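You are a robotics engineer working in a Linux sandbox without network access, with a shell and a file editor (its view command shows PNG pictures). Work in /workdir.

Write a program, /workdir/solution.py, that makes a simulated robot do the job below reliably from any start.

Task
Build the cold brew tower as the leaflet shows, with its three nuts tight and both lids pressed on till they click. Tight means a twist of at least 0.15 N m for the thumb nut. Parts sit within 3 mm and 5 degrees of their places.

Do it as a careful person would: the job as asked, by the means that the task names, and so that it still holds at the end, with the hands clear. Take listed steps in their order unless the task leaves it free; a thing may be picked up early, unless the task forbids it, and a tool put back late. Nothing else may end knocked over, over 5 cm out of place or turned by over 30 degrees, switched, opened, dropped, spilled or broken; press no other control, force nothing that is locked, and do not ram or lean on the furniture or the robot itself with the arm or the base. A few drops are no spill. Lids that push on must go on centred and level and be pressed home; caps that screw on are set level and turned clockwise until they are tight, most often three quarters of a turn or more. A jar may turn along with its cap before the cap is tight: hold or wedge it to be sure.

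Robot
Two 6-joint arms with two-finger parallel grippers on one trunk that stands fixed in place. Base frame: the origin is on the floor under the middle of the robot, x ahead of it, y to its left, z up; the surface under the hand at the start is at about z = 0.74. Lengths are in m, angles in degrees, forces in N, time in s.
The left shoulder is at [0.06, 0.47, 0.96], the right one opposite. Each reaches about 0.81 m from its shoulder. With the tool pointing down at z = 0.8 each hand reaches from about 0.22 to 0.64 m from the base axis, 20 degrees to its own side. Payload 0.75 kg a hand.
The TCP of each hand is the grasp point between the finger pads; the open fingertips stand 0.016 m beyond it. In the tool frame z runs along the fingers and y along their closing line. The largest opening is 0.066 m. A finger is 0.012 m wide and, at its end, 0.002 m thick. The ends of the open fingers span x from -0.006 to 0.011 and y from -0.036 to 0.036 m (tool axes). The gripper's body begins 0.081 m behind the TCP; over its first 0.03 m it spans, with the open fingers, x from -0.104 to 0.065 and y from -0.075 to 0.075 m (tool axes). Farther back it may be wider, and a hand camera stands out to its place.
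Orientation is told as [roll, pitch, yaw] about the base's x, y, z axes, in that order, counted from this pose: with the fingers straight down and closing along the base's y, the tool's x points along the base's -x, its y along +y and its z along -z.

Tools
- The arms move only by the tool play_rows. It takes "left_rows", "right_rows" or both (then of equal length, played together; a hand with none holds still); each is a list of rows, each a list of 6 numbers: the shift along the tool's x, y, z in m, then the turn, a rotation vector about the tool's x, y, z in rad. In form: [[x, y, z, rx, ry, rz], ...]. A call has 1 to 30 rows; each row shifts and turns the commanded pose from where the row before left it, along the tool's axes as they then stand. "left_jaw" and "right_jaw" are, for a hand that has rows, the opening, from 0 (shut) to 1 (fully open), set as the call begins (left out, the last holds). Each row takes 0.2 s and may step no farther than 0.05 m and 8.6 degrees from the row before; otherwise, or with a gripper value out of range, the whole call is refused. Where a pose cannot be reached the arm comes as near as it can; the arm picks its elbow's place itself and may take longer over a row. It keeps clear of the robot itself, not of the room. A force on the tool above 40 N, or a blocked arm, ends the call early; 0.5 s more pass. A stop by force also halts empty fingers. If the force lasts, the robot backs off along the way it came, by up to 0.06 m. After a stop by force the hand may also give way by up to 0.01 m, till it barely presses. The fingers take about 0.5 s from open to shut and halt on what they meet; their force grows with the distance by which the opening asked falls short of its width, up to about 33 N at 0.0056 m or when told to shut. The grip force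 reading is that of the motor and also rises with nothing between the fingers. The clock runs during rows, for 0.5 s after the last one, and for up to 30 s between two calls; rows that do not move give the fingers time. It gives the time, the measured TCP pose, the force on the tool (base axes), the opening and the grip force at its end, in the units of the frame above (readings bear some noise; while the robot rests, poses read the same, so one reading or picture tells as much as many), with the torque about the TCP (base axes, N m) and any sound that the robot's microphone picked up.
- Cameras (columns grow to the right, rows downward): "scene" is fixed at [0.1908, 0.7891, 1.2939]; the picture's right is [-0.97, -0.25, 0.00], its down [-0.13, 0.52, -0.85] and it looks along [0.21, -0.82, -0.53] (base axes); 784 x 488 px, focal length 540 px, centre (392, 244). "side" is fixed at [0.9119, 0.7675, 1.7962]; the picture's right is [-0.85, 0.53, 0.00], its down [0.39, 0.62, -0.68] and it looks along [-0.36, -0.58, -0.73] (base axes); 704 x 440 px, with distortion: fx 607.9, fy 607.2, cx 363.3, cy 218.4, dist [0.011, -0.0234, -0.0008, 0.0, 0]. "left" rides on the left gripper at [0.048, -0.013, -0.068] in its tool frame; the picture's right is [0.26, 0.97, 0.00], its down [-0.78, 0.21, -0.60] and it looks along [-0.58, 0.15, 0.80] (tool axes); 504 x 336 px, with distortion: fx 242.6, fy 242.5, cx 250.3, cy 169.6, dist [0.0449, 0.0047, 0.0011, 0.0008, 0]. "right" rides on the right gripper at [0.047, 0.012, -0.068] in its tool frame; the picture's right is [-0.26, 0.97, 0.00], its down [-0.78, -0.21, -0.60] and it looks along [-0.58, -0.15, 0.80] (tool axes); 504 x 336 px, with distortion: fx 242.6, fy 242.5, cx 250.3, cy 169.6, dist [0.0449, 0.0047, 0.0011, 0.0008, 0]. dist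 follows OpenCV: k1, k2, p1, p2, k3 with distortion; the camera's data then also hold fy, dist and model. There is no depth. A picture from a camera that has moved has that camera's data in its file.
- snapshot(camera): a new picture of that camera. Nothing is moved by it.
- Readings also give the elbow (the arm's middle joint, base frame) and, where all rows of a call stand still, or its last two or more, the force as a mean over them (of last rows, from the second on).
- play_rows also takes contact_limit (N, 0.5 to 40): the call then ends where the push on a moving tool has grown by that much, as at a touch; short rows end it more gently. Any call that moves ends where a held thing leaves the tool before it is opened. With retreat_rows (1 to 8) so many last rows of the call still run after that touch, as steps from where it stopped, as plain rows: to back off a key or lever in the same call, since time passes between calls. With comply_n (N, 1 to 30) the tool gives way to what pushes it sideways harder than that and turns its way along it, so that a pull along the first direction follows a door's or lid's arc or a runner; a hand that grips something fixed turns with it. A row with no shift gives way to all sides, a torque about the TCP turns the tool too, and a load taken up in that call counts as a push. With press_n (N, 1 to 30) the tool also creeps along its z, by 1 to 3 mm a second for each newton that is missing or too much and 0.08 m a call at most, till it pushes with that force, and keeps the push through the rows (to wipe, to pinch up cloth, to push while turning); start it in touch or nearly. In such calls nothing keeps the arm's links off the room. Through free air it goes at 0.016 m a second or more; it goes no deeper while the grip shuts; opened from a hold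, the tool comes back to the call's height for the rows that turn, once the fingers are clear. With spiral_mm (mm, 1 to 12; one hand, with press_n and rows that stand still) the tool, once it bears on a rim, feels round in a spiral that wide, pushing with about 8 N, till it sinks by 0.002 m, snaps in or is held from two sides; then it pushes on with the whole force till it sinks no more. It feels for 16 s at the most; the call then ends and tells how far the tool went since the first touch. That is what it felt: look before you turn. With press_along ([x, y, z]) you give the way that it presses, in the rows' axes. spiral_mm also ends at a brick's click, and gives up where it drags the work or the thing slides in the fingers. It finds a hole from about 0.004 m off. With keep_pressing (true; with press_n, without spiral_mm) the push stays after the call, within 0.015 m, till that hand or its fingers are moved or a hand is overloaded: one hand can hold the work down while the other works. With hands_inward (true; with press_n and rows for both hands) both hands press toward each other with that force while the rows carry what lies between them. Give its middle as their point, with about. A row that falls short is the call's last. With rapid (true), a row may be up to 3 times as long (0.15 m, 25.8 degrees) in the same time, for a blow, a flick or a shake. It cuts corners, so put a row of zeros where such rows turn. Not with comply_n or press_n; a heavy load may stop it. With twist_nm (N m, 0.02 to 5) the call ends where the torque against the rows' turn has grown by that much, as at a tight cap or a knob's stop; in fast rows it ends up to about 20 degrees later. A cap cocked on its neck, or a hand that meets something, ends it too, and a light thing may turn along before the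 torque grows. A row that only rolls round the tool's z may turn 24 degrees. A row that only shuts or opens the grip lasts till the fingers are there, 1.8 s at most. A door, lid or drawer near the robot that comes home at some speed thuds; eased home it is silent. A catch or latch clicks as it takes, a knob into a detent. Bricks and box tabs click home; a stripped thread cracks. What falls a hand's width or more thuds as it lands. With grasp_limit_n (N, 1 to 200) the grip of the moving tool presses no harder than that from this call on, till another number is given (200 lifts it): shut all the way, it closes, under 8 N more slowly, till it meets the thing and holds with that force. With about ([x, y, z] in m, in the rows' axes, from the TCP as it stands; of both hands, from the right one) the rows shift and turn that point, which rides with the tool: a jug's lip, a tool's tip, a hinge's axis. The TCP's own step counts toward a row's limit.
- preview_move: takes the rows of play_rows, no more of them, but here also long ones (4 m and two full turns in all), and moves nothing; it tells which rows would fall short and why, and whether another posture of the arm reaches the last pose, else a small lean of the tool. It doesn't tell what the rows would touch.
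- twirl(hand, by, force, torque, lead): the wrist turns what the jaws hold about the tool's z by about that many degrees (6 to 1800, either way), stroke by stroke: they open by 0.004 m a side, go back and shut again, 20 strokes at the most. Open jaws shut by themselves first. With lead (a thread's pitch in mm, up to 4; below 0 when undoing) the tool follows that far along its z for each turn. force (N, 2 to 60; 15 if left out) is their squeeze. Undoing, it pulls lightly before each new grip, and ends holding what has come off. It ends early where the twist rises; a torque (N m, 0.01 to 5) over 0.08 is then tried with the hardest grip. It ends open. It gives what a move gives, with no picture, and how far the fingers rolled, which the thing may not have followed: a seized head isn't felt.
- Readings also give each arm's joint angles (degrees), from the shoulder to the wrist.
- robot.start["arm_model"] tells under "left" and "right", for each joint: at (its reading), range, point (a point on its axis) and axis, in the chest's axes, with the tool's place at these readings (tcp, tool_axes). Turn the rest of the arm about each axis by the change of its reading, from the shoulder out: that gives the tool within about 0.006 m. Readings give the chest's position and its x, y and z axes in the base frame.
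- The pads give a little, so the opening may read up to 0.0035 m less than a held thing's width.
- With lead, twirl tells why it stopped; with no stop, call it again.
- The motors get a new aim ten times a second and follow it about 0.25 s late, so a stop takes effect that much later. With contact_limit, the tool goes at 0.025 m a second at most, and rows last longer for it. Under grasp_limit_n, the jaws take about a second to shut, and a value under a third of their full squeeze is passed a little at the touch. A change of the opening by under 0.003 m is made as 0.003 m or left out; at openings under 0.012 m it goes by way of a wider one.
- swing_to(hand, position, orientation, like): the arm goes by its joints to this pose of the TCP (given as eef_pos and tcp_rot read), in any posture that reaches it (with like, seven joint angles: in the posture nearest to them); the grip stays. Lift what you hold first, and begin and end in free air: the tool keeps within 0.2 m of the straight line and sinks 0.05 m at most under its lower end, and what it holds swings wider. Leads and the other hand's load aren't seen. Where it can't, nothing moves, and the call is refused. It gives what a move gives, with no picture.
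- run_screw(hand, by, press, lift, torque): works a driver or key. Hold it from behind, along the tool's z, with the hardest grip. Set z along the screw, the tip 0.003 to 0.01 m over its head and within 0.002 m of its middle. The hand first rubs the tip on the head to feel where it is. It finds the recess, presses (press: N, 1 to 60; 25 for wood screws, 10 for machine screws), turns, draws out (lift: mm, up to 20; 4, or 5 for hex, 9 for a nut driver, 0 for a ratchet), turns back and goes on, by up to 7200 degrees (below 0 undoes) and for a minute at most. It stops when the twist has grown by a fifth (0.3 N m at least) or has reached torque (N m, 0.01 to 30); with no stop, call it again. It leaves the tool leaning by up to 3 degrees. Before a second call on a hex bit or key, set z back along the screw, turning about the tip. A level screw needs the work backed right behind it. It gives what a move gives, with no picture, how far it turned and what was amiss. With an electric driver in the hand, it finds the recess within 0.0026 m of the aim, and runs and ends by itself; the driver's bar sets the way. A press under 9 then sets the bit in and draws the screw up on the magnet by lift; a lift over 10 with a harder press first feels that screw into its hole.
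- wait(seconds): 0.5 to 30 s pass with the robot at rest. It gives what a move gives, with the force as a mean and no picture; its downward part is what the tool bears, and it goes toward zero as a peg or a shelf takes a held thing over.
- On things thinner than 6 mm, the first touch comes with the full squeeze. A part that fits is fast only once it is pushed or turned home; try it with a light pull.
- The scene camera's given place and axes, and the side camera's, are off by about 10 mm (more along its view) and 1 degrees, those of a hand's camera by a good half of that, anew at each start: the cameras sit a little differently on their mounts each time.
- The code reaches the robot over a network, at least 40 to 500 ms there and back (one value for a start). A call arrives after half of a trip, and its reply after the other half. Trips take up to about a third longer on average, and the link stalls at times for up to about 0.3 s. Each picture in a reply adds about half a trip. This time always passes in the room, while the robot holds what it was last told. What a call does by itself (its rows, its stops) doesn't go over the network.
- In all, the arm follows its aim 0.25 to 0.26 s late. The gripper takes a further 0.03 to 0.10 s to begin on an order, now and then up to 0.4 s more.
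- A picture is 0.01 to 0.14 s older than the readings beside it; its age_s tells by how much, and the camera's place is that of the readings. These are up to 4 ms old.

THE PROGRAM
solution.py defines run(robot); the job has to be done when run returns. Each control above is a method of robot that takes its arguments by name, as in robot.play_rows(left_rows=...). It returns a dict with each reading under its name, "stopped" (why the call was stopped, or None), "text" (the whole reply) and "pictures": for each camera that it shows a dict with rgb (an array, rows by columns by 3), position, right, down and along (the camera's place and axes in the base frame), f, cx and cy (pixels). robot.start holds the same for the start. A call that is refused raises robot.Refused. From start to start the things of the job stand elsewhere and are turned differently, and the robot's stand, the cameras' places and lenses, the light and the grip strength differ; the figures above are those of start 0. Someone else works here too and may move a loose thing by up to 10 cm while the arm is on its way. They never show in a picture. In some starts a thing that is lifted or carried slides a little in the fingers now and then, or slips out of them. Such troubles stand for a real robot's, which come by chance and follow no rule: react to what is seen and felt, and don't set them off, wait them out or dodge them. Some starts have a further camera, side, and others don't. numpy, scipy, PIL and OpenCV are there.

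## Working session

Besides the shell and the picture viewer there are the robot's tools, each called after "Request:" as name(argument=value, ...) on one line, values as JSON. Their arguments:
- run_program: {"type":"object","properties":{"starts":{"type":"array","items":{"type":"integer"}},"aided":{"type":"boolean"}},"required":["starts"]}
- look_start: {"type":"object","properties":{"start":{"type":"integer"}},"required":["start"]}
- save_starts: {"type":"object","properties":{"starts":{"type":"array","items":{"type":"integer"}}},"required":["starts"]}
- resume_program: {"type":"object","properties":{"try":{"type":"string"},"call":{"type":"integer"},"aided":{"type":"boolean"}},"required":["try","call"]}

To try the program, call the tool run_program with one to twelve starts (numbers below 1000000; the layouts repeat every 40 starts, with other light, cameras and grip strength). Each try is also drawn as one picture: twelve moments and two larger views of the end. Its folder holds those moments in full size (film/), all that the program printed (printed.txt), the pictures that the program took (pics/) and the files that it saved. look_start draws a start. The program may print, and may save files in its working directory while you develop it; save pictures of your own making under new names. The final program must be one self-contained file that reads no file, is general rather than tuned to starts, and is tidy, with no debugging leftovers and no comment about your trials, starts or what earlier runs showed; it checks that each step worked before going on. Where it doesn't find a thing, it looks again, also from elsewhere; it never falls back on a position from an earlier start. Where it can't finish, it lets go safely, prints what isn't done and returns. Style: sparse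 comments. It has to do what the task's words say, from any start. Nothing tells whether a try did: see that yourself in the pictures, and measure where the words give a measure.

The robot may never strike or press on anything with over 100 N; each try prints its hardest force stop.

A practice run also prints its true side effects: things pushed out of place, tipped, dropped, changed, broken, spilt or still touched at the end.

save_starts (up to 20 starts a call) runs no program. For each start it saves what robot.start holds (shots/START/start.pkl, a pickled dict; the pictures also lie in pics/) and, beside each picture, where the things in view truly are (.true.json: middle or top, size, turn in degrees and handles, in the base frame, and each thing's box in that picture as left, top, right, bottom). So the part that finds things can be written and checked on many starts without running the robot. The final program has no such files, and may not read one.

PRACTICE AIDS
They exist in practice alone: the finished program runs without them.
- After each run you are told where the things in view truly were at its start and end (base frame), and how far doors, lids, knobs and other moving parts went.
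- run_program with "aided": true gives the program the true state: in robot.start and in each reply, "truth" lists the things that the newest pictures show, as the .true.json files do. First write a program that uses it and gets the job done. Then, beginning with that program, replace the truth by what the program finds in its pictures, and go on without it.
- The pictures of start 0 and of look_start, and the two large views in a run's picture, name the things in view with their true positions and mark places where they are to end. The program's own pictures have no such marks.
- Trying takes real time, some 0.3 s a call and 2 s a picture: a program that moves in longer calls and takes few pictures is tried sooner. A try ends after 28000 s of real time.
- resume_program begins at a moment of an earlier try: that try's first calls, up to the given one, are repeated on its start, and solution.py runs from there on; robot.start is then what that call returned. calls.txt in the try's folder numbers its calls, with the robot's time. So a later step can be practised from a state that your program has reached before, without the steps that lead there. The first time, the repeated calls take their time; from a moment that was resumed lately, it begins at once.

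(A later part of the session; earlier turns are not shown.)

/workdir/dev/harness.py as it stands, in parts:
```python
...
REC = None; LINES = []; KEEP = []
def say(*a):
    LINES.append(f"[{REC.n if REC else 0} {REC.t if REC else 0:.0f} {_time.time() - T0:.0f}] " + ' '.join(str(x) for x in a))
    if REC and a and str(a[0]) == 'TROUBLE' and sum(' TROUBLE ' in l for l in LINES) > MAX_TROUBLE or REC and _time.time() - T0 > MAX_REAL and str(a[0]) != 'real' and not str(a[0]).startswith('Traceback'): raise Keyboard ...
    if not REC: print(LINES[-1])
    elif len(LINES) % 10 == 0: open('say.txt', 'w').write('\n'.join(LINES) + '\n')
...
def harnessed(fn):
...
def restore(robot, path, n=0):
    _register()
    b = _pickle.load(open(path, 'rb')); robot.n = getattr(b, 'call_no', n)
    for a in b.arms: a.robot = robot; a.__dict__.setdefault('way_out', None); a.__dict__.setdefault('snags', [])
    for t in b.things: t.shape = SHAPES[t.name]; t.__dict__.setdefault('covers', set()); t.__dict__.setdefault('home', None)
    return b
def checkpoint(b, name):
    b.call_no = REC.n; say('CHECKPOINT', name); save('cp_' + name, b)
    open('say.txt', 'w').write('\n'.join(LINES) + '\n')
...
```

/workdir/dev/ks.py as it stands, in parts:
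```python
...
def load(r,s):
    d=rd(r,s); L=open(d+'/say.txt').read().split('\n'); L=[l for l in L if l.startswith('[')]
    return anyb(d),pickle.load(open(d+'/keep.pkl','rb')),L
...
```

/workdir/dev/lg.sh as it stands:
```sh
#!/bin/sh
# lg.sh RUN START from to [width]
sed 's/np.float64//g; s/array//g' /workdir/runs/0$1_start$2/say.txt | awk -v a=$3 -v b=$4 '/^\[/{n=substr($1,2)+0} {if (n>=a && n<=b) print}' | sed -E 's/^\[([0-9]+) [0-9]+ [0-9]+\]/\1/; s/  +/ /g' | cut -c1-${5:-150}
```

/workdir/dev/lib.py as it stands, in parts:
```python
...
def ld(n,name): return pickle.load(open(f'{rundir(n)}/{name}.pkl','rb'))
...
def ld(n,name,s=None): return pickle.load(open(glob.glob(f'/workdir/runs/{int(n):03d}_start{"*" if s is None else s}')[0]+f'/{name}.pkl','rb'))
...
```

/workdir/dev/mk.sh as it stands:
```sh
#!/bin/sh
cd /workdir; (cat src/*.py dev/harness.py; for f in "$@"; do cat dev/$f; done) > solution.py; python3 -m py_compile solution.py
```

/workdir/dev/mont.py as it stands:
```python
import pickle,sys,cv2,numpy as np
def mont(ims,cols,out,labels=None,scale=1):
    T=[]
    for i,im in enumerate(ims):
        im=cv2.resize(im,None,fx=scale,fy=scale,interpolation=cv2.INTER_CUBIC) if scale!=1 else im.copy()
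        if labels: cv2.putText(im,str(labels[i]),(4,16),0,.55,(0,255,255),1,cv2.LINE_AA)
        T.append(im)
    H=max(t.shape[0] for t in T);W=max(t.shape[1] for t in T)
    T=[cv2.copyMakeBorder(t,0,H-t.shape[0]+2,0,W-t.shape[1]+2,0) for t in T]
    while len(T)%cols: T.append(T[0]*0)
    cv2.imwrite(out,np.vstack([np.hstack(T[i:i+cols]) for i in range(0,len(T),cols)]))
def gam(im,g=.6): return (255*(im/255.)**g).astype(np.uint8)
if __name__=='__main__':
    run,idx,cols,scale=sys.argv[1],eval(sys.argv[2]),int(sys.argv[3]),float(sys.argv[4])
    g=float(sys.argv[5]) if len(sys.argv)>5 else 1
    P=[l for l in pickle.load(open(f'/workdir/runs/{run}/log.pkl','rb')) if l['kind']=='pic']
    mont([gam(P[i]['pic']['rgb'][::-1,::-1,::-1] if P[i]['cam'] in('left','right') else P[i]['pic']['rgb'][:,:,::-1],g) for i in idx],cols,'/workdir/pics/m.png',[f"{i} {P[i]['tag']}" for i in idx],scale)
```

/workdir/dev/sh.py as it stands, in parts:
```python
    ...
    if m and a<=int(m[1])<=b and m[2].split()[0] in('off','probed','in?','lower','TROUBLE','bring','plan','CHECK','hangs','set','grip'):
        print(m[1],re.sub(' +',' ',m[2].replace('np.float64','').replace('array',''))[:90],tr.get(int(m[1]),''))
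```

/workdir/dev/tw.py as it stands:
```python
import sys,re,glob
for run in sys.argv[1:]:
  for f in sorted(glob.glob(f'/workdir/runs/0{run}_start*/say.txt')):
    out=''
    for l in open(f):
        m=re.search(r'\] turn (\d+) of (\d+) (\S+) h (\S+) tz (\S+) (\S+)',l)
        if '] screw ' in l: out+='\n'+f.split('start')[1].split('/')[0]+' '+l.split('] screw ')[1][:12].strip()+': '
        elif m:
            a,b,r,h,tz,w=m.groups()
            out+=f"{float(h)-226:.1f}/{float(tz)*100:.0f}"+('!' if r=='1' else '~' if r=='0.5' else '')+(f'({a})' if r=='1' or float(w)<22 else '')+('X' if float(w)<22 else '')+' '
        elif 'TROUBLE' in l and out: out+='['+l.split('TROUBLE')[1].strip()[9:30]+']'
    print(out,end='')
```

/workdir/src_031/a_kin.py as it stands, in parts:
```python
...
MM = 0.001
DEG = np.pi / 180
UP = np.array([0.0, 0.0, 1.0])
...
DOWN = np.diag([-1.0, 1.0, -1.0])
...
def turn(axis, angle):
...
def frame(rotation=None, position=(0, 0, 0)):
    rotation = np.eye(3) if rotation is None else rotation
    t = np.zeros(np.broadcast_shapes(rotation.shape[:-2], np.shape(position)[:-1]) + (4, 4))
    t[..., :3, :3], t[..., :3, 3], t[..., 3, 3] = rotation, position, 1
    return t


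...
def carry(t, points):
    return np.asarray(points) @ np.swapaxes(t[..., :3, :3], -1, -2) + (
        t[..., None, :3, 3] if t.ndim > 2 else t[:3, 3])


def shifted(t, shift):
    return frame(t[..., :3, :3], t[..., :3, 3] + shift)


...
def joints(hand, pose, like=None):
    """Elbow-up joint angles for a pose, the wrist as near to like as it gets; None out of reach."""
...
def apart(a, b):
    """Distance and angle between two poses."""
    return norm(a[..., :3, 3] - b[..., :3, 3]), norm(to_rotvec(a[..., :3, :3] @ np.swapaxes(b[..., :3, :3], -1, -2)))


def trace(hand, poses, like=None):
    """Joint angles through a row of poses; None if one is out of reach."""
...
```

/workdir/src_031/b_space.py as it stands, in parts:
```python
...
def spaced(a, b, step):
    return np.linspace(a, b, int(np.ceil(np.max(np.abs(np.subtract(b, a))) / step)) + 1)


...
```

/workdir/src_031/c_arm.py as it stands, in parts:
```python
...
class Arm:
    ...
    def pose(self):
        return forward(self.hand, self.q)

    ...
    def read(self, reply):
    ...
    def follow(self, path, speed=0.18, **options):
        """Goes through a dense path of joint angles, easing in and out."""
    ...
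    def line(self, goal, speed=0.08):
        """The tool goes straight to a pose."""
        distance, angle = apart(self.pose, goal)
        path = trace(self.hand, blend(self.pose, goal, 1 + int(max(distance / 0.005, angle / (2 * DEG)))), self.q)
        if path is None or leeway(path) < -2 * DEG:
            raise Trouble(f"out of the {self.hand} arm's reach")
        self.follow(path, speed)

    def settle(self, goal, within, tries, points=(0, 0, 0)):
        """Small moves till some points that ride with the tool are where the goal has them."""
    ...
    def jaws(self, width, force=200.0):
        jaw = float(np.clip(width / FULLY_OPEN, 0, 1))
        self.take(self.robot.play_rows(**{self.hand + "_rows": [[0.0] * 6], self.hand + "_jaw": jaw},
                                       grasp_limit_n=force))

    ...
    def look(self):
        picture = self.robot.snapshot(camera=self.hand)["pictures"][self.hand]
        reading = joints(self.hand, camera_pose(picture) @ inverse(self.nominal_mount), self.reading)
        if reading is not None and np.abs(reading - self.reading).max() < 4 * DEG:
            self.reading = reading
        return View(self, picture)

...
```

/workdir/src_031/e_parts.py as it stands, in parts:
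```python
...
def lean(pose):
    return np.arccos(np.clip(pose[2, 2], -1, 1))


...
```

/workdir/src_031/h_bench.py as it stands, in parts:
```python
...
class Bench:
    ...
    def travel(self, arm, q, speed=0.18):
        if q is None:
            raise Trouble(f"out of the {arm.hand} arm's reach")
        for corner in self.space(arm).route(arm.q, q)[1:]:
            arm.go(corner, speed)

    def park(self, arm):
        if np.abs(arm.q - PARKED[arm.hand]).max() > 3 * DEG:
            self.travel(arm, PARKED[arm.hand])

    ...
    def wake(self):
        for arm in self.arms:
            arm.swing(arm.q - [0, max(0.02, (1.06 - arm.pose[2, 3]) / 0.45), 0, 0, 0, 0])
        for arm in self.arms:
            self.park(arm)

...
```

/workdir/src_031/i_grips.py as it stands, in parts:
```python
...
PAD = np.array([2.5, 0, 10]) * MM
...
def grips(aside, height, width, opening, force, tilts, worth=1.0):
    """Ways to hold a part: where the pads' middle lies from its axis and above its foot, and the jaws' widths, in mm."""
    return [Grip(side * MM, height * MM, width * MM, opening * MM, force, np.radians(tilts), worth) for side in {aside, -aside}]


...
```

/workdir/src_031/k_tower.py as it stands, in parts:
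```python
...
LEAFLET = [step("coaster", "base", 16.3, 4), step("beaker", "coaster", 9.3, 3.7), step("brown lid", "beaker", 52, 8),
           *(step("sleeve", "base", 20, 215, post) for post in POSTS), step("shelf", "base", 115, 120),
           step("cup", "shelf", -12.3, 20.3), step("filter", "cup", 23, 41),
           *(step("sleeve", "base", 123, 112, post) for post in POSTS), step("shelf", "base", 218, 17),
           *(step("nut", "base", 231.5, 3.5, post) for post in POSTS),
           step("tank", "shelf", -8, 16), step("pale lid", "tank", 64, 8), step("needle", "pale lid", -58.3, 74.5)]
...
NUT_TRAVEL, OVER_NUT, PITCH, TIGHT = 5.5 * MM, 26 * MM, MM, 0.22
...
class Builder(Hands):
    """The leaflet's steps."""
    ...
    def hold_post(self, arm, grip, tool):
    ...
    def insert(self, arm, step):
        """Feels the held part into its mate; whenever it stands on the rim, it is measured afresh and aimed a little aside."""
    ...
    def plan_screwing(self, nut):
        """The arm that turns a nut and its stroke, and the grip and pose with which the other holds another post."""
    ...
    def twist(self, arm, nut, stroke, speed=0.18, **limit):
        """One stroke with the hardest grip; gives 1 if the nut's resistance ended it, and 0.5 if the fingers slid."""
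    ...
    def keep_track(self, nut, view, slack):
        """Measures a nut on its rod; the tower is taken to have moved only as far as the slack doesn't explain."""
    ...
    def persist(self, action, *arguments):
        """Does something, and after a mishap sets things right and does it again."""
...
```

```bash
cd /workdir; cat src/h_bench.py; cat dev/noscrew.py; python3 - <<'E'
import sys; sys.path.insert(0,'/workdir/dev')
from lib import *
for r in (29,30):
  for d in sorted(glob.glob(f'/workdir/runs/0{r}_start*')):
    c=pickle.load(open(d+'/calls.pkl','rb'))
    print(d[-7:].split('t')[-1], round(max(max(o.get('left_grip_force',0),o.get('right_grip_force',0)) for n,name,kw,o in c),1), end='; ')
E
```

```text
# ---------------------------------------------------------------- the bench

LEAFLET_AHEAD = np.array([0.79, -0.08, 0.87]), unit(np.array([0.87, 0, -0.5]))
KIT = collections.Counter(list(SHAPES) + 5 * ["sleeve"] + ["shelf", "nut", "nut"])
FLOORS = {"base": 0.02, "shelf": 0.008}
UNSEEN = [(0.48, -0.02, 0, 0.27, 0, 0.985), (0.7, 0, 0, 0.75, 0, 0.85)]


class Bench:
    """The arms, what is known of the things before them, and ways of looking."""

    def __init__(self, robot):
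        self.arms = self.left, self.right = [Arm(robot, hand) for hand in SHOULDER]
        self.left.partner, self.right.partner = self.right, self.left
        self.leaflet, self.unseen = LEAFLET_AHEAD, UNSEEN
        self.things, self.built = [], []
        self.rng = np.random.default_rng(0)

    def space(self, arm, without=(), **options):
        rings = [ring for thing in self.things if not thing.holder and thing not in without for ring in thing.rings()]
        return Space(arm, self.unseen + rings, self.leaflet, **options)

    def known(self):
        return [thing for thing in self.things if not thing.astray]

    def travel(self, arm, q, speed=0.18):
        if q is None:
            raise Trouble(f"out of the {arm.hand} arm's reach")
        for corner in self.space(arm).route(arm.q, q)[1:]:
            arm.go(corner, speed)

    def park(self, arm):
        if np.abs(arm.q - PARKED[arm.hand]).max() > 3 * DEG:
            self.travel(arm, PARKED[arm.hand])

    def make_room(self, arm, path):
        """Keeps a path free for an arm; tells whether the other had to leave for it."""
        body, other, arm.ahead = arm.body(True), self.space(arm).other, []
        crowded = min(other.query(np.vstack(posed(arm.hand, q, body)))[0].min() for q in path) < 0.008
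        if crowded:
            say('making room')  #D
            self.park(arm.partner)
        arm.ahead = path
        return crowded

    def wake(self):
        for arm in self.arms:
            arm.swing(arm.q - [0, max(0.02, (1.06 - arm.pose[2, 3]) / 0.45), 0, 0, 0, 0])
        for arm in self.arms:
            self.park(arm)

    def calibrate(self):
        views = []
        for attempt in range(3):
            for arm in self.arms:
                for q in telling_poses(arm, self.space(arm), self.leaflet[0], 7 if attempt else 12, self.rng):
                    self.travel(arm, q)
                    views.append(arm.look())
                self.park(arm)
            try:
                self.leaflet = calibrate(self.arms, views, self.leaflet)
                break
            except Trouble:
                if attempt == 2:
                    raise
        for arm in self.arms:
            own = [view for view in views if view.arm is arm]
            arm.white, arm.fingers = white_of(own), finger_offset(own)

    def survey(self, spots, count, earlier=()):
        """Pictures, from as many sides as may be, of places on the table."""
        known = [thing for thing in self.known() if thing.shape.height > 0.08]

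        def gain(view):
            rays = view.eye - spots
            return np.minimum(in_sight(view, spots, known) * np.maximum(rays[:, 2], 0) ** 0.5 / norm(rays) ** 2.5 / 12, 1)

        pool = []
        for arm in self.arms:
            space = self.space(arm, other=False)
            for spot, (swing, slant, distance) in zip(self.rng.choice(spots, 30 * count), self.rng.uniform(
                    [-45, 5, 0.2], [45, 55, 0.45], (30 * count, 3))):
                azimuth = bearing(spot - SHOULDER[arm.hand]) + swing * DEG
                q = joints(arm.hand, sighting(arm, spot, azimuth, slant * DEG, distance, low=5 * DEG))
                if q is not None and leeway(q) > 4 * DEG and q[4] > 12 * DEG and space.clearance(q, False) > 0.03:
                    pool.append((arm, q, gain(arm.glimpse(q))))
        covered, chosen, views = sum(map(gain, earlier), np.zeros(len(spots))), [], list(earlier)
        while pool and len(chosen) < count:
            arm, q, more = pool.pop(int(np.argmin([np.exp(-covered - more).sum() for _, _, more in pool])))
            covered += more
            chosen.append((arm, q))
            pool = [entry for entry in pool if entry[0] is not arm or np.abs(entry[1] - q).max() > 12 * DEG]
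        for arm in self.arms:
            tour = [q for owner, q in chosen if owner is arm]
            if tour:
                self.park(arm.partner)
            while tour:
                self.travel(arm, tour.pop(int(np.argmin([np.abs(q - arm.q).max() for q in tour]))))
                views.append(arm.look())
        return views

    def take_stock(self, centre, reach, count, earlier=()):
        """Looks over the table round a point, for parts that have left their places and for those that are missing."""
        spots = np.array(list(itertools.product(np.arange(0.25, 0.8, 0.04), np.arange(-0.74, 0.66, 0.04), (0.76, 0.82))))
        beside = np.abs(spots[:, 1] - self.leaflet[0][1]) > 0.2
        spots = spots[(((spots - self.leaflet[0]) @ self.leaflet[1] < 0) | beside) & (norm(spots[:, :2] - centre[:2]) < reach)]
        views = self.survey(spots, count, earlier)
        doubtful = [thing for thing in self.things if thing.astray]
        sure = self.known()
        doubtful += [thing for thing in sure if thing not in self.built and norm(thing.place[:2] - centre[:2]) < reach
                     and likeness(Thing(thing.name, thing.seat), views, set(sure) - {thing}) < 0.5]
        sure = [thing for thing in sure if thing not in doubtful]
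        found, table = [], (spots.min(0)[:2] - 0.04, spots.max(0)[:2] + 0.04)

        def wanted():
            return list((KIT - collections.Counter(thing.name for thing in sure + found)).elements())

        found += find(wanted(), views, sure, *table, fallen=bool(doubtful))
        for board in self.built if doubtful else ():
            if board.name in FLOORS:
                level = board.place[2] + FLOORS[board.name]
                found += find(wanted(), views, [thing for thing in sure if abs(thing.place[2] - level) < 0.006],
                              board.place[:2] - 0.08, board.place[:2] + 0.08, level)
        for level in (TRAY, TRAY - 0.01, TRAY + 0.01) if doubtful else ():
            found += find([name for name in wanted() if not SHAPES[name].glass], views, sure + found, *table, level, True)
        say('stock', reach, 'doubt', [t.name for t in doubtful], 'wanted', wanted() if sure else '', 'found', [(t.name, (t.place * 1000).round().tolist()) for t in found] if sure else len(found))  #D
        keep('stock', views[len(earlier):], found or self.things[:1], self); dump_stock(self, views, spots)  #D
        for new in found:
            old = min((thing for thing in doubtful if thing.name == new.name),
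                      key=lambda thing: norm(thing.place - new.place), default=None)
            if old:
                doubtful.remove(old)
                old.seat, old.astray = new.seat, False
            else:
                self.things.append(new)
        return views

    def search(self, thing):
        """Finds a part that isn't where it was: first near that place, then all over the table."""
        thing.astray, views = True, []
        for reach, count in ((0.16, 7), (0.25, 8), (2.0, 16)):
            views = self.take_stock(thing.place, reach, count, views)
            if not thing.astray:
                return
        raise Trouble(f"the {thing.name} is nowhere to be seen")

    def missing(self):
        return KIT - collections.Counter(thing.name for thing in self.things)

    def prepare(self):
        """Finds the arms' errors, the parts and the bare mat."""
        views = []
        for count in (18, 10, 10, 10):
            if self.missing():
                views = self.take_stock(self.leaflet[0], 2.0, count, views)
                self.built = [thing for thing in self.things if thing.name == "base"]
                self.unseen = UNSEEN[len(self.built):]
        if not self.built:
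            raise Trouble("the base is nowhere to be seen")
        self.unseen = []
        self.map_mat(views)

    def map_mat(self, views):
        """For points on the table: how far the bare mat reaches round them."""
        base = self.built[0]
        grid = np.dstack(np.meshgrid(np.arange(0.18, 0.7, 0.005), np.arange(-0.4, 0.35, 0.005), [base.place[2]]))
        points = grid.reshape(-1, 3)
        colours = np.ma.median(np.ma.masked_invalid(colours_at(points, views, self.things)), 0)
        distance = norm(points - base.place)
        mat = np.ma.median(colours[(distance > 0.08) & (distance < 0.1)], 0)
        unlike = (norm(np.ma.filled((colours - mat) * [0.25, 1, 1], 0)) > 0.15) & (distance > 0.08)
        unlike = ndimage.binary_opening(unlike.reshape(grid.shape[:2]), np.ones((3, 3)))
        self.mat = points, ndimage.distance_transform_edt(np.pad(~unlike, 1))[1:-1, 1:-1].ravel() * 0.005

    def room_at(self, points, without):
        """How far points on the table are from all that stands about."""
        rings = [ring for thing in self.things if thing not in without and not thing.holder for ring in thing.rings()]
        return gap_to_rings(points, np.array(rings) * [1, 1, 0, 1, 0, 1] - [0, 0, 1, 0, 0, 0])

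    def free_spots(self, radius, without):
        points, bare = self.mat
        points = points[bare > radius]
        return points[self.room_at(points, without) > radius]
Builder.screw = lambda self, step: None
MAX_TROUBLE, MAX_REAL = 8, 4200
106 29.7; 75 23.0; 76 34.0; 77 27.3; 78 33.5; 79 26.7; 81 28.8; 83 27.6; 85 33.7; 87 24.8; 90 26.7; 91 0.2; 120 21.4; 121 24.5; 122 33.3; 123 24.6; 124 33.5; 125 21.5; 126 33.4; 127 33.4; 128 24.5; 129 28.5; 130 33.7; 131 33.6; 
```

```bash
cd /workdir; cat > dev/x1.py <<'E'
POST_GRIPS = grips(0, 70, 6, 26, 200, range(55, 86, 10)) + grips(0, 170, 6, 26, 200, (70, 80, 90), 0.7)
def xrun(robot):
    b = Builder(robot)
    b.wake(); b.persist(b.calibrate); b.persist(b.prepare); b.persist(b.stand)
    st = LEAFLET[13]
    b.persist(b.add, st)
    checkpoint(b, 'on')
    nut = b.built[-1]
    for arm in b.arms: b.park(arm)
    arm, stroke, grip, hold = b.plan_screwing(nut)
    helper, middle = arm.partner, len(stroke) // 2
    def swing_to(index):
        here = np.argmin([apart(arm.pose, pose)[1] for pose in stroke])
        arm.follow(trace(arm.hand, shifted(stroke[spaced(here, index, 1).round().astype(int)], nut.place), arm.q))
    say('screw', arm.hand, round(np.degrees(lean(stroke[0] @ frame(DOWN)))), 5 * len(stroke), 'hold', grip.height)
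    b.hold_post(helper, grip, hold)
    arm.jaws(0.04)
    b.travel(arm, joints(arm.hand, shifted(stroke[middle], nut.place + OVER_NUT * UP)))
    b.keep_track(nut, arm.look(), 0.0)
    arm.line(shifted(stroke[middle], nut.place), 0.04)
    hs = []
    for k in range(4 + 9 * 72 // len(stroke)):
        swing_to(0); say('back tz', round(-arm.torque @ arm.pose[:3, 2], 3))
        b.keep_track(nut, arm.look(), 2 * MM)
        r = b.twist(arm, nut, stroke, twist_nm=0.13)
        hs.append(r)
        if sum(hs[-2:]) >= 1.5: break
    swing_to(middle)
    b.x = arm.hand, stroke, grip
    checkpoint(b, 'seated')
run = harnessed(xrun)
E
dev/mk.sh x1.py
```

```text
(no output)
```

Request:
run_program(starts=[115,170,146])

```text
start 115: the program ran to its end; ended at 803 s after 384 calls; force stops 0; side effects: tower base is still touched; picture: runs/032_start115/film.png
truly, at the start (base frame, m): tower base middle [0.498, -0.026, 0.858], turned 84.0 degrees; bamboo sleeve middle [0.567, 0.382, 0.792], turned 88.0 degrees; bamboo sleeve middle [0.565, 0.332, 0.792], turned 88.0 degrees; bamboo sleeve middle [0.564, 0.282, 0.792], turned 88.0 degrees; bamboo sleeve middle [0.562, 0.232, 0.792], turned 88.0 degrees; bamboo sleeve middle [0.56, 0.182, 0.792], turned 88.0 degrees; bamboo sleeve middle [0.558, 0.132, 0.792], turned 88.0 degrees; round shelf middle [0.359, 0.344, 0.759], turned -92.0 degrees; round shelf middle [0.353, 0.186, 0.759], turned -92.0 degrees; cork coaster middle [0.324, -0.274, 0.751], turned 90.0 degrees; coffee beaker middle [0.517, -0.298, 0.775], turned 93.0 degrees; narrow brew cup middle [0.645, -0.373, 0.772], turned -92.0 degrees; filter disc middle [0.391, -0.312, 0.776], turned -97.0 degrees; wide water tank middle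 [0.515, -0.477, 0.781], turned -127.0 degrees; drip needle middle [0.442, -0.474, 0.789], turned 90.0 degrees; thumb nut middle [0.486, 0.34, 0.754], turned 88.0 degrees
truly, at the end (base frame, m): tower base middle [0.343, -0.027, 0.858], turned 26.0 degrees; bamboo sleeve middle [0.567, 0.382, 0.792], turned 88.0 degrees; bamboo sleeve middle [0.566, 0.332, 0.792], turned 88.0 degrees; bamboo sleeve middle [0.564, 0.282, 0.792], turned 88.0 degrees; bamboo sleeve middle [0.562, 0.232, 0.792], turned 88.0 degrees; bamboo sleeve middle [0.56, 0.182, 0.792], turned 88.0 degrees; bamboo sleeve middle [0.558, 0.132, 0.792], turned 88.0 degrees; round shelf middle [0.359, 0.344, 0.759], turned -92.0 degrees; round shelf middle [0.353, 0.186, 0.759], turned -92.0 degrees; cork coaster middle [0.324, -0.274, 0.751], turned 90.0 degrees; coffee beaker middle [0.517, -0.298, 0.775], turned 93.0 degrees; narrow brew cup middle [0.645, -0.373, 0.772], turned -92.0 degrees; filter disc middle [0.391, -0.312, 0.776], turned -97.0 degrees; wide water tank middle [0.515, -0.477, 0.781], turned -127.0 degrees; drip needle middle [0.442, -0.474, 0.789], turned 90.0 degrees; thumb nut middle [0.486, 0.34, 0.754], turned 88.0 degrees
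[384 803 734] real 733 cpu 78

start 170: the program ran to its end; ended at 733 s after 304 calls; force stops 0; side effects: tower base is still touched; tower nut is still touched; picture: runs/032_start170/film.png
truly, at the start (base frame, m): tower base middle [0.43, -0.121, 0.858], turned 28.0 degrees; bamboo sleeve middle [0.546, 0.303, 0.792], turned 92.0 degrees; bamboo sleeve middle [0.547, 0.253, 0.792], turned 92.0 degrees; bamboo sleeve middle [0.549, 0.203, 0.792], turned 92.0 degrees; bamboo sleeve middle [0.55, 0.153, 0.792], turned 92.0 degrees; bamboo sleeve middle [0.552, 0.103, 0.792], turned 92.0 degrees; bamboo sleeve middle [0.553, 0.053, 0.792], turned 92.0 degrees; round shelf middle [0.34, 0.25, 0.759], turned -88.0 degrees; round shelf middle [0.345, 0.092, 0.759], turned -88.0 degrees; cork coaster middle [0.369, -0.307, 0.751], turned 66.0 degrees; coffee beaker middle [0.517, -0.327, 0.775], turned -26.0 degrees; narrow brew cup middle [0.593, -0.233, 0.772], turned -180.0 degrees; filter disc middle [0.424, -0.436, 0.776], turned 87.0 degrees; wide water tank middle [0.399, -0.608, 0.776], turned 44.0 degrees; drip needle middle [0.45, -0.514, 0.789], turned 90.0 degrees; thumb nut middle [0.467, 0.255, 0.754], turned 92.0 degrees
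truly, at the end (base frame, m): tower base middle [0.346, -0.083, 0.858], turned 25.0 degrees; bamboo sleeve middle [0.546, 0.303, 0.792], turned 92.0 degrees; bamboo sleeve middle [0.547, 0.253, 0.792], turned 92.0 degrees; bamboo sleeve middle [0.549, 0.203, 0.792], turned 92.0 degrees; bamboo sleeve middle [0.55, 0.153, 0.792], turned 92.0 degrees; bamboo sleeve middle [0.552, 0.103, 0.792], turned 92.0 degrees; bamboo sleeve middle [0.553, 0.053, 0.792], turned 92.0 degrees; round shelf middle [0.34, 0.25, 0.759], turned -88.0 degrees; round shelf middle [0.345, 0.092, 0.759], turned -88.0 degrees; cork coaster middle [0.369, -0.307, 0.751], turned 66.0 degrees; coffee beaker middle [0.517, -0.327, 0.775], turned -26.0 degrees; narrow brew cup middle [0.593, -0.233, 0.772], turned -180.0 degrees; filter disc middle [0.424, -0.436, 0.776], turned 87.0 degrees; wide water tank middle [0.399, -0.608, 0.776], turned 44.0 degrees; drip needle middle [0.45, -0.514, 0.789], turned 90.0 degrees; thumb nut middle [0.467, 0.255, 0.754], turned 92.0 degrees
[304 733 678] real 678 cpu 61

start 146: the program ran to its end; ended at 644 s after 301 calls; force stops 0; side effects: tower base is still touched; picture: runs/032_start146/film.png
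truly, at the start (base frame, m): tower base middle [0.475, -0.117, 0.858], turned 27.0 degrees; bamboo sleeve middle [0.597, 0.314, 0.792], turned 93.0 degrees; bamboo sleeve middle [0.6, 0.264, 0.792], turned 93.0 degrees; bamboo sleeve middle [0.602, 0.214, 0.792], turned 93.0 degrees; bamboo sleeve middle [0.604, 0.164, 0.792], turned 93.0 degrees; bamboo sleeve middle [0.607, 0.115, 0.792], turned 93.0 degrees; bamboo sleeve middle [0.609, 0.065, 0.792], turned 93.0 degrees; round shelf middle [0.393, 0.259, 0.759], turned -87.0 degrees; round shelf middle [0.4, 0.101, 0.759], turned -87.0 degrees; cork coaster middle [0.41, -0.315, 0.751], turned 19.0 degrees; coffee beaker middle [0.592, -0.321, 0.775], turned 88.0 degrees; narrow brew cup middle [0.729, -0.469, 0.772], turned 52.0 degrees; filter disc middle [0.498, -0.398, 0.776], turned -82.0 degrees; wide water tank middle [0.528, -0.598, 0.776], turned -35.0 degrees; drip needle middle [0.487, -0.517, 0.789], turned 88.0 degrees; thumb nut middle [0.52, 0.266, 0.754], turned 93.0 degrees
truly, at the end (base frame, m): tower base middle [0.361, -0.073, 0.858], turned 22.0 degrees; bamboo sleeve middle [0.597, 0.314, 0.792], turned 93.0 degrees; bamboo sleeve middle [0.6, 0.264, 0.792], turned 93.0 degrees; bamboo sleeve middle [0.602, 0.214, 0.792], turned 93.0 degrees; bamboo sleeve middle [0.604, 0.164, 0.792], turned 93.0 degrees; bamboo sleeve middle [0.607, 0.115, 0.792], turned 93.0 degrees; bamboo sleeve middle [0.609, 0.065, 0.792], turned 93.0 degrees; round shelf middle [0.393, 0.259, 0.759], turned -87.0 degrees; round shelf middle [0.4, 0.101, 0.759], turned -87.0 degrees; cork coaster middle [0.41, -0.315, 0.751], turned 19.0 degrees; coffee beaker middle [0.592, -0.321, 0.775], turned 88.0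 degrees; narrow brew cup middle [0.729, -0.469, 0.772], turned 52.0 degrees; filter disc middle [0.498, -0.398, 0.776], turned -82.0 degrees; wide water tank middle [0.528, -0.598, 0.776], turned -35.0 degrees; drip needle middle [0.487, -0.517, 0.789], turned 88.0 degrees; thumb nut middle [0.52, 0.266, 0.754], turned 93.0 degrees
[301 644 589] real 589 cpu 65
```

```bash
cd /workdir; python3 dev/tw.py 32; echo; for s in 115 170 146; do grep -E 'back tz' runs/032_start$s/say.txt | awk '{printf "%s ", $NF}'; echo; grep -E 'TROUBLE|CHECKPOINT' runs/032_start$s/say.txt; done; python3 - <<'E'
import sys; sys.path.insert(0,'/workdir/dev')
from lib import *
for s in (115,170,146):
    c=ld(32,'calls',s); print(s,max(max(o.get('left_grip_force',0),o.get('right_grip_force',0)) for n,name,kw,o in c))
E
```

```text
115 right 12 140: 3.2/8 2.6/11 2.3/9 2.0/9 1.9/7 1.3/5 0.9/10 0.3/6 0.3/4 -0.3/10 -0.5/11 -1.0/10 -1.2/9 -1.9/12 -2.1/12 -2.5/18 -2.7/21 -3.4/25~ -3.3/-14!(4) 
146 right 0 205: 8.5/5 7.8/10 7.5/7 6.9/8 6.2/7 5.6/6 5.2/3 4.6/5 3.8/7 3.4/7 2.7/-24!(121) 2.2/-24!(3) 
170 right 0 205: 6.9/8 6.0/6 5.6/6 5.2/7 4.5/8 4.0/8 3.6/5 3.2/11 2.6/10 2.1/8 1.3/19 1.0/21 1.2/-3~(173)X 0.9/-8~(103)X 1.4/-6~(65)X 1.3/-1~(169)X 1.0/-5~(101)X 0.1/-7!(16)X 
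-0.053 -0.07 -0.077 -0.063 -0.082 -0.065 -0.082 -0.06 -0.083 -0.089 -0.046 -0.07 -0.058 -0.059 -0.067 -0.11 -0.023 -0.057 -0.064 
[179 366 307] TROUBLE Trouble("the nut wasn't caught")
[256 504 421] CHECKPOINT on
[384 803 734] CHECKPOINT seated
-0.07 -0.07 -0.07 -0.09 -0.05 -0.07 -0.09 -0.11 -0.08 -0.06 -0.11 -0.03 -0.06 -0.05 -0.17 -0.05 -0.06 -0.149 
[182 389 324] CHECKPOINT on
[304 733 678] CHECKPOINT seated
-0.071 -0.05 -0.09 -0.08 -0.07 -0.02 -0.07 -0.05 -0.029 -0.04 -0.05 -0.05 
[214 399 350] CHECKPOINT on
[301 644 589] CHECKPOINT seated
115 21.8
170 20.7
146 33.7
```

```bash
cd /workdir; cat > dev/x2.py <<'E'
def setup(robot, s):
    b = restore(robot, f'/workdir/runs/032_start{s}/cp_seated.pkl')
    for a in b.arms: a.read(robot.start)
    hand, stroke, grip = b.x
    arm = b.left if hand == 'left' else b.right
    return b, arm, b.built[-1], stroke
def tz(arm): return round(-arm.torque @ arm.pose[:3, 2], 3)
def trial(b, arm, nut, stroke, force, cock=0, dx=0, dz=0, steps=(3,) * 6, speed=0.04, tilt=0, pre=0, press=0, look=True):
    T0 = stroke[len(stroke) // 2]
    def at(a, c=0, down=0):
        T = frame(turn(2, -a * DEG)) @ T0 @ frame(None, PAD) @ frame(turn(0, c * DEG) @ turn(1, tilt * DEG)) @ frame(None, -PAD + [dx * MM, 0, 0])
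        return shifted(T, nut.place + (dz - down) * MM * UP)
    arm.line(at(-8), 0.08)
    if look:
        try: b.keep_track(nut, arm.look(), 2 * MM)
        except Trouble as e: say('no track')
    arm.settle(at(0, pre), 0.8 * MM, 2, PAD)
    arm.jaws(0, force)
    w0, out, a = arm.width, [], 0
    if cock != pre: arm.line(at(0, cock), 0.04)
    w1 = arm.width; p0 = carry(arm.pose, PAD)
    try:
        for d in steps:
            arm.follow(trace(arm.hand, [at(x, cock, press) for x in np.linspace(a, a + d, 2 + abs(d) // 5)[1:]], arm.q), speed, rest=0); a += d
            out.append(tz(arm))
    except Halted as h: out.append(str(h)[30:70])
    say('T force', force, 'cock', pre, cock, 'dx', dx, 'dz', dz, 'tilt', tilt, 'press', press, 'v', speed, 'w', np.array([w0, w1, arm.width]) * 1000, 'gf', REC.log[-1][3][arm.hand + '_grip_force'], 'tz', [x if isinstance(x, str) else int(round(100 * x)) for x in out], 'moved', arm.pose[:3, :3].T @ (carry(arm.pose, PAD) - p0) * 1000, arm.force)
    arm.jaws(0.04)
E
cat > dev/x3.py <<'E'
def xrun(robot):
    b, arm, nut, stroke = setup(robot, 146)
    A = b, arm, nut, stroke
    for force in (200, 200, 10, 15, 20, 26): trial(*A, force)
    for cock in (3, -3, 6): trial(*A, 20, cock=cock)
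    trial(*A, 20, cock=5, pre=5)
    for dx in (-3, 3): trial(*A, 20, dx=dx)
    for dz in (-2, 3, 6): trial(*A, 20, dz=dz)
    trial(*A, 20, tilt=15)
    trial(*A, 20, steps=(15, 15), speed=0.18)
    trial(*A, 20, steps=(15, 15), speed=0.04)
    trial(*A, 20, steps=(1,) * 12, speed=0.04)
    trial(*A, 20, steps=(), dx=2.5)
    o = robot.twirl(hand=arm.hand, by=60, force=20, torque=0.07, lead=1); say('TWIRL', o['text'])
    o = robot.twirl(hand=arm.hand, by=60, force=20, torque=0.16, lead=1); say('TWIRL', o['text'])
run = harnessed(xrun)
E
dev/mk.sh x2.py x3.py
```

```text
(no output)
```

Request:
resume_program(try="032_start146", call=301)

```text
start 146: the program ran to its end; ended at 819 s after 139 calls; force stops 0; side effects: tower base is still touched; tower nut is still touched; picture: runs/033_start146/film.png
truly, at the start (base frame, m): tower base middle [0.475, -0.117, 0.858], turned 27.0 degrees; bamboo sleeve middle [0.597, 0.314, 0.792], turned 93.0 degrees; bamboo sleeve middle [0.6, 0.264, 0.792], turned 93.0 degrees; bamboo sleeve middle [0.602, 0.214, 0.792], turned 93.0 degrees; bamboo sleeve middle [0.604, 0.164, 0.792], turned 93.0 degrees; bamboo sleeve middle [0.607, 0.115, 0.792], turned 93.0 degrees; bamboo sleeve middle [0.609, 0.065, 0.792], turned 93.0 degrees; round shelf middle [0.393, 0.259, 0.759], turned -87.0 degrees; round shelf middle [0.4, 0.101, 0.759], turned -87.0 degrees; cork coaster middle [0.41, -0.315, 0.751], turned 19.0 degrees; coffee beaker middle [0.592, -0.321, 0.775], turned 88.0 degrees; narrow brew cup middle [0.729, -0.469, 0.772], turned 52.0 degrees; filter disc middle [0.498, -0.398, 0.776], turned -82.0 degrees; wide water tank middle [0.528, -0.598, 0.776], turned -35.0 degrees; drip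 needle middle [0.487, -0.517, 0.789], turned 88.0 degrees; thumb nut middle [0.52, 0.266, 0.754], turned 93.0 degrees
truly, at the end (base frame, m): tower base middle [0.345, -0.081, 0.859], turned 5.0 degrees; bamboo sleeve middle [0.597, 0.314, 0.792], turned 93.0 degrees; bamboo sleeve middle [0.6, 0.264, 0.792], turned 93.0 degrees; bamboo sleeve middle [0.602, 0.214, 0.792], turned 93.0 degrees; bamboo sleeve middle [0.604, 0.164, 0.792], turned 93.0 degrees; bamboo sleeve middle [0.607, 0.115, 0.792], turned 93.0 degrees; bamboo sleeve middle [0.609, 0.065, 0.792], turned 93.0 degrees; round shelf middle [0.393, 0.259, 0.759], turned -87.0 degrees; round shelf middle [0.4, 0.101, 0.759], turned -87.0 degrees; cork coaster middle [0.41, -0.315, 0.751], turned 19.0 degrees; coffee beaker middle [0.592, -0.321, 0.775], turned 88.0 degrees; narrow brew cup middle [0.729, -0.469, 0.772], turned 52.0 degrees; filter disc middle [0.498, -0.398, 0.776], turned -82.0 degrees; wide water tank middle [0.528, -0.598, 0.776], turned -35.0 degrees; drip needle middle [0.487, -0.517, 0.789], turned 88.0 degrees; thumb nut middle [0.52, 0.266, 0.754], turned 93.0 degrees

                                   grasp_limit_n=force))
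                                   ^^^^^^^^^^^^^^^^^^^^^
  File "solution.py", line 445, in take
    raise Halted(str(amiss))
sol.Halted: stopped in row 1 (right hand): the held thing left the tool; the commanded pose is now the measured one

[440 819 603] real 161 cpu 2
```

```bash
cd /workdir; sed 's/np.float64//g' runs/033_start146/say.txt | grep -E ' T |TWIRL|no track|nut seen' | cut -c1-260
```

```text
[303 646 445] nut seen [-2.5  -0.97 -0.  ]
[312 656 455] T force 200 cock 0 0 dx 0 dz 0 tilt 0 press 0 v 0.04 w [23.8 23.8 23.5] gf 33.2 tz [40, 35, 24, 20, 23, 14] moved [-0.91 -0.12 -0.38] [ 1.7 -0.6 -3.9]
[315 660 458] nut seen [-2.93 -2.36 -0.  ]
[324 671 469] T force 200 cock 0 0 dx 0 dz 0 tilt 0 press 0 v 0.04 w [23.8 23.8 23.8] gf 33.3 tz [38, 36, 29, 29, 31, 25] moved [ 1.4  -1.73 -0.29] [ 2.1  1.  -0.5]
[327 675 473] nut seen [-1.28 -1.74 -0.  ]
[336 685 482] T force 10 cock 0 0 dx 0 dz 0 tilt 0 press 0 v 0.04 w [23.8 23.8 22.1] gf 8.4 tz [14, 9, 11, 9, 13, 15] moved [-1.03 -2.7  -0.36] [10.3  8.7  1.9]
[339 690 487] nut seen [-5.23 -5.46  0.  ]
[348 700 497] T force 15 cock 0 0 dx 0 dz 0 tilt 0 press 0 v 0.04 w [23.8 23.8 24.1] gf 13.2 tz [15, 21, 18, 15, 15, 16] moved [ 0.31 -1.28 -0.56] [ 5.5  4.8 -0.4]
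[351 705 501] nut seen [-3.31 -3.19  0.  ]
[360 715 511] T force 20 cock 0 0 dx 0 dz 0 tilt 0 press 0 v 0.04 w [23.8 23.8 24.1] gf 18.8 tz [29, 26, 24, 25, 17, 15] moved [-0.57 -0.2   0.38] [-5.1 -8.2  0.3]
[363 720 516] nut seen [-1.94 -1.66  0.  ]
[372 729 526] T force 26 cock 0 0 dx 0 dz 0 tilt 0 press 0 v 0.04 w [23.5 23.5 23.8] gf 27.0 tz [41, 34, 33, 32, 23, 27] moved [-0.24 -0.04 -0.8 ] [ 0.   1.2 -5.4]
[375 733 530] nut seen [-4.21 -3.92  0.  ]
[384 745 540] T force 20 cock 0 3 dx 0 dz 0 tilt 0 press 0 v 0.04 w [23.5 23.8 24.1] gf 21.3 tz [29, 27, 28, 28, 19, 21] moved [ 0.02  0.67 -1.25] [-3.1 -4.5  0.2]
[387 749 544] no track
[396 760 553] T force 20 cock 0 -3 dx 0 dz 0 tilt 0 press 0 v 0.04 w [23.5 23.8 22.4] gf 17.7 tz [20, 14, 18, 7, 11, 10] moved [-1.59 -2.68 -0.25] [10.5  8.6  1.9]
[399 764 558] no track
[408 776 568] T force 20 cock 0 6 dx 0 dz 0 tilt 0 press 0 v 0.04 w [23.5 23.8 22.4] gf 17.9 tz [18, 22, 21, 2, 9, 11] moved [-1.51 -2.6   0.49] [-4.  -6.7  0.3]
[411 781 571] no track
[416 788 577] T force 20 cock 5 5 dx 0 dz 0 tilt 0 press 0 v 0.04 w [23.5 23.5  0. ] gf 26.2 tz [20, ' the held thing left the tool; the comma'] moved [-4.85 -1.87 -1.5 ] [3.4 3.2 0.3]
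[419 792 580] nut seen [-2.54 -5.04 -0.  ]
[425 800 587] T force 20 cock 0 0 dx -3 dz 0 tilt 0 press 0 v 0.04 w [22.8 22.8  0. ] gf 25.5 tz [25, -1, ' the held thing left the tool; the comma'] moved [-2.42 -2.27 -1.67] [3.5 2.7 0.5]
[428 803 590] no track
[435 812 597] T force 20 cock 0 0 dx 3 dz 0 tilt 0 press 0 v 0.04 w [23.1 23.1  0. ] gf 25.8 tz [22, 8, -1, ' the held thing left the tool; the comma'] moved [-3.15 -1.   -2.75] [3.4 1.9 0.2]
[438 815 601] no track
```

```bash
cd /workdir; ls runs/031_start116/film runs/031_start116/pics | head -40; dev/lg.sh 31 116 0 9999 170 | grep -E 'CHECK [a-z]|TROUBLE|DROP|screw|stand '
```

```text
runs/031_start116/film:
00_0s.png
01_80s.png
02_147s.png
03_351s.png
04_669s.png
05_1018s.png
06_1265s.png
07_1729s.png
08_2359s.png
09_3063s.png
10_3404s.png
11_3863s.png

runs/031_start116/pics:
000_left.json
000_left.png
000_right.json
000_right.png
000_scene.json
000_scene.png
000_side.json
000_side.png
008_left.json
008_left.png
012_left.json
012_left.png
014_left.json
014_left.png
017_left.json
017_left.png
019_left.json
019_left.png
022_left.json
022_left.png
024_left.json
024_left.png
027_left.json
027_left.png
030_left.json
120 stand [ 437.37 -173.19 742.58] -21.2 to [ 360. -125. 742.65]
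154 stand [ 362.32 -127. 743.99] -4.5 to [ 360. -125. 742.65]
209 CHECK coaster 0.78 [ 0.57 -0.98 -1.45] [-0.62 1.47]
274 CHECK beaker 0.9 [ 2.46 -0.11 -0.9 ] [ 0.17 -0.4 ]
333 CHECK brown lid 1.04 [ 0.8 2.79 -0.15] [-0.79 -0.06]
413 CHECK sleeve 1.25 [-0.3 -0.55 0.51] [0.03 0.05]
485 CHECK sleeve 0.94 [-0.69 -0.32 1.07] [-0.07 -0.19]
544 CHECK sleeve 1.26 [-0.15 -0.84 0.49] [0.14 0. ]
603 CHECK shelf 1.11 [ 0.59 0.01 -0.26] [ 0.08 -0.07]
661 CHECK cup 1.19 [-0.2 -0.92 -0.2 ] [-0.37 0.18]
728 CHECK filter 1.2 [-0.71 0.93 -0.84] [-0.85 -0.81]
781 CHECK sleeve 1.23 [ 0.99 1.05 -0.19] [0.01 0.11]
836 CHECK sleeve 1.07 [0.78 0.51 0.39] [-0.42 0.6 ]
897 CHECK sleeve 1.04 [-0.34 0.43 0.19] [ 0.37 -0.53]
945 CHECK shelf 0.94 [ 1.08 0.89 -0.2 ] [ 0.59 -0.2 ]
1001 CHECK nut 1.02 [ 1.06 -0.06 -0.38] [-0.4 0.7]
1003 screw right 0 205 hold 0.07
1111 CHECK nut 1.02 [ 0.37 -0.84 -0.12] [0.13 1.69]
1172 CHECK nut 0.91 [ 2.53 1.09 -0.38] [-0.22 1. ]
1174 screw left 40 115 hold 0.07
1308 TROUBLE Trouble("the nut wasn't caught")
1325 screw left 40 105 hold 0.07
1391 CHECK nut 0.96 [ 1.17 -0.24 -0.79] [-0.44 0.49]
1447 CHECK nut 0.99 [ 0.38 -0.07 -0.05] [0.37 0.53]
1449 screw right 0 205 hold 0.07
1565 CHECK nut 0.84 [ 0.75 0.18 -0.38] [-0.81 -0.64]
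1625 CHECK tank 1.12 [-0.59 -0.27 0.04] [0.35 0.13]
1676 CHECK pale lid 1.07 [0.29 1.16 0.11] [-0.35 0.19]
1742 CHECK needle 1.09 [-0.74 0.1 -0.35] [0.17 0.13]
```

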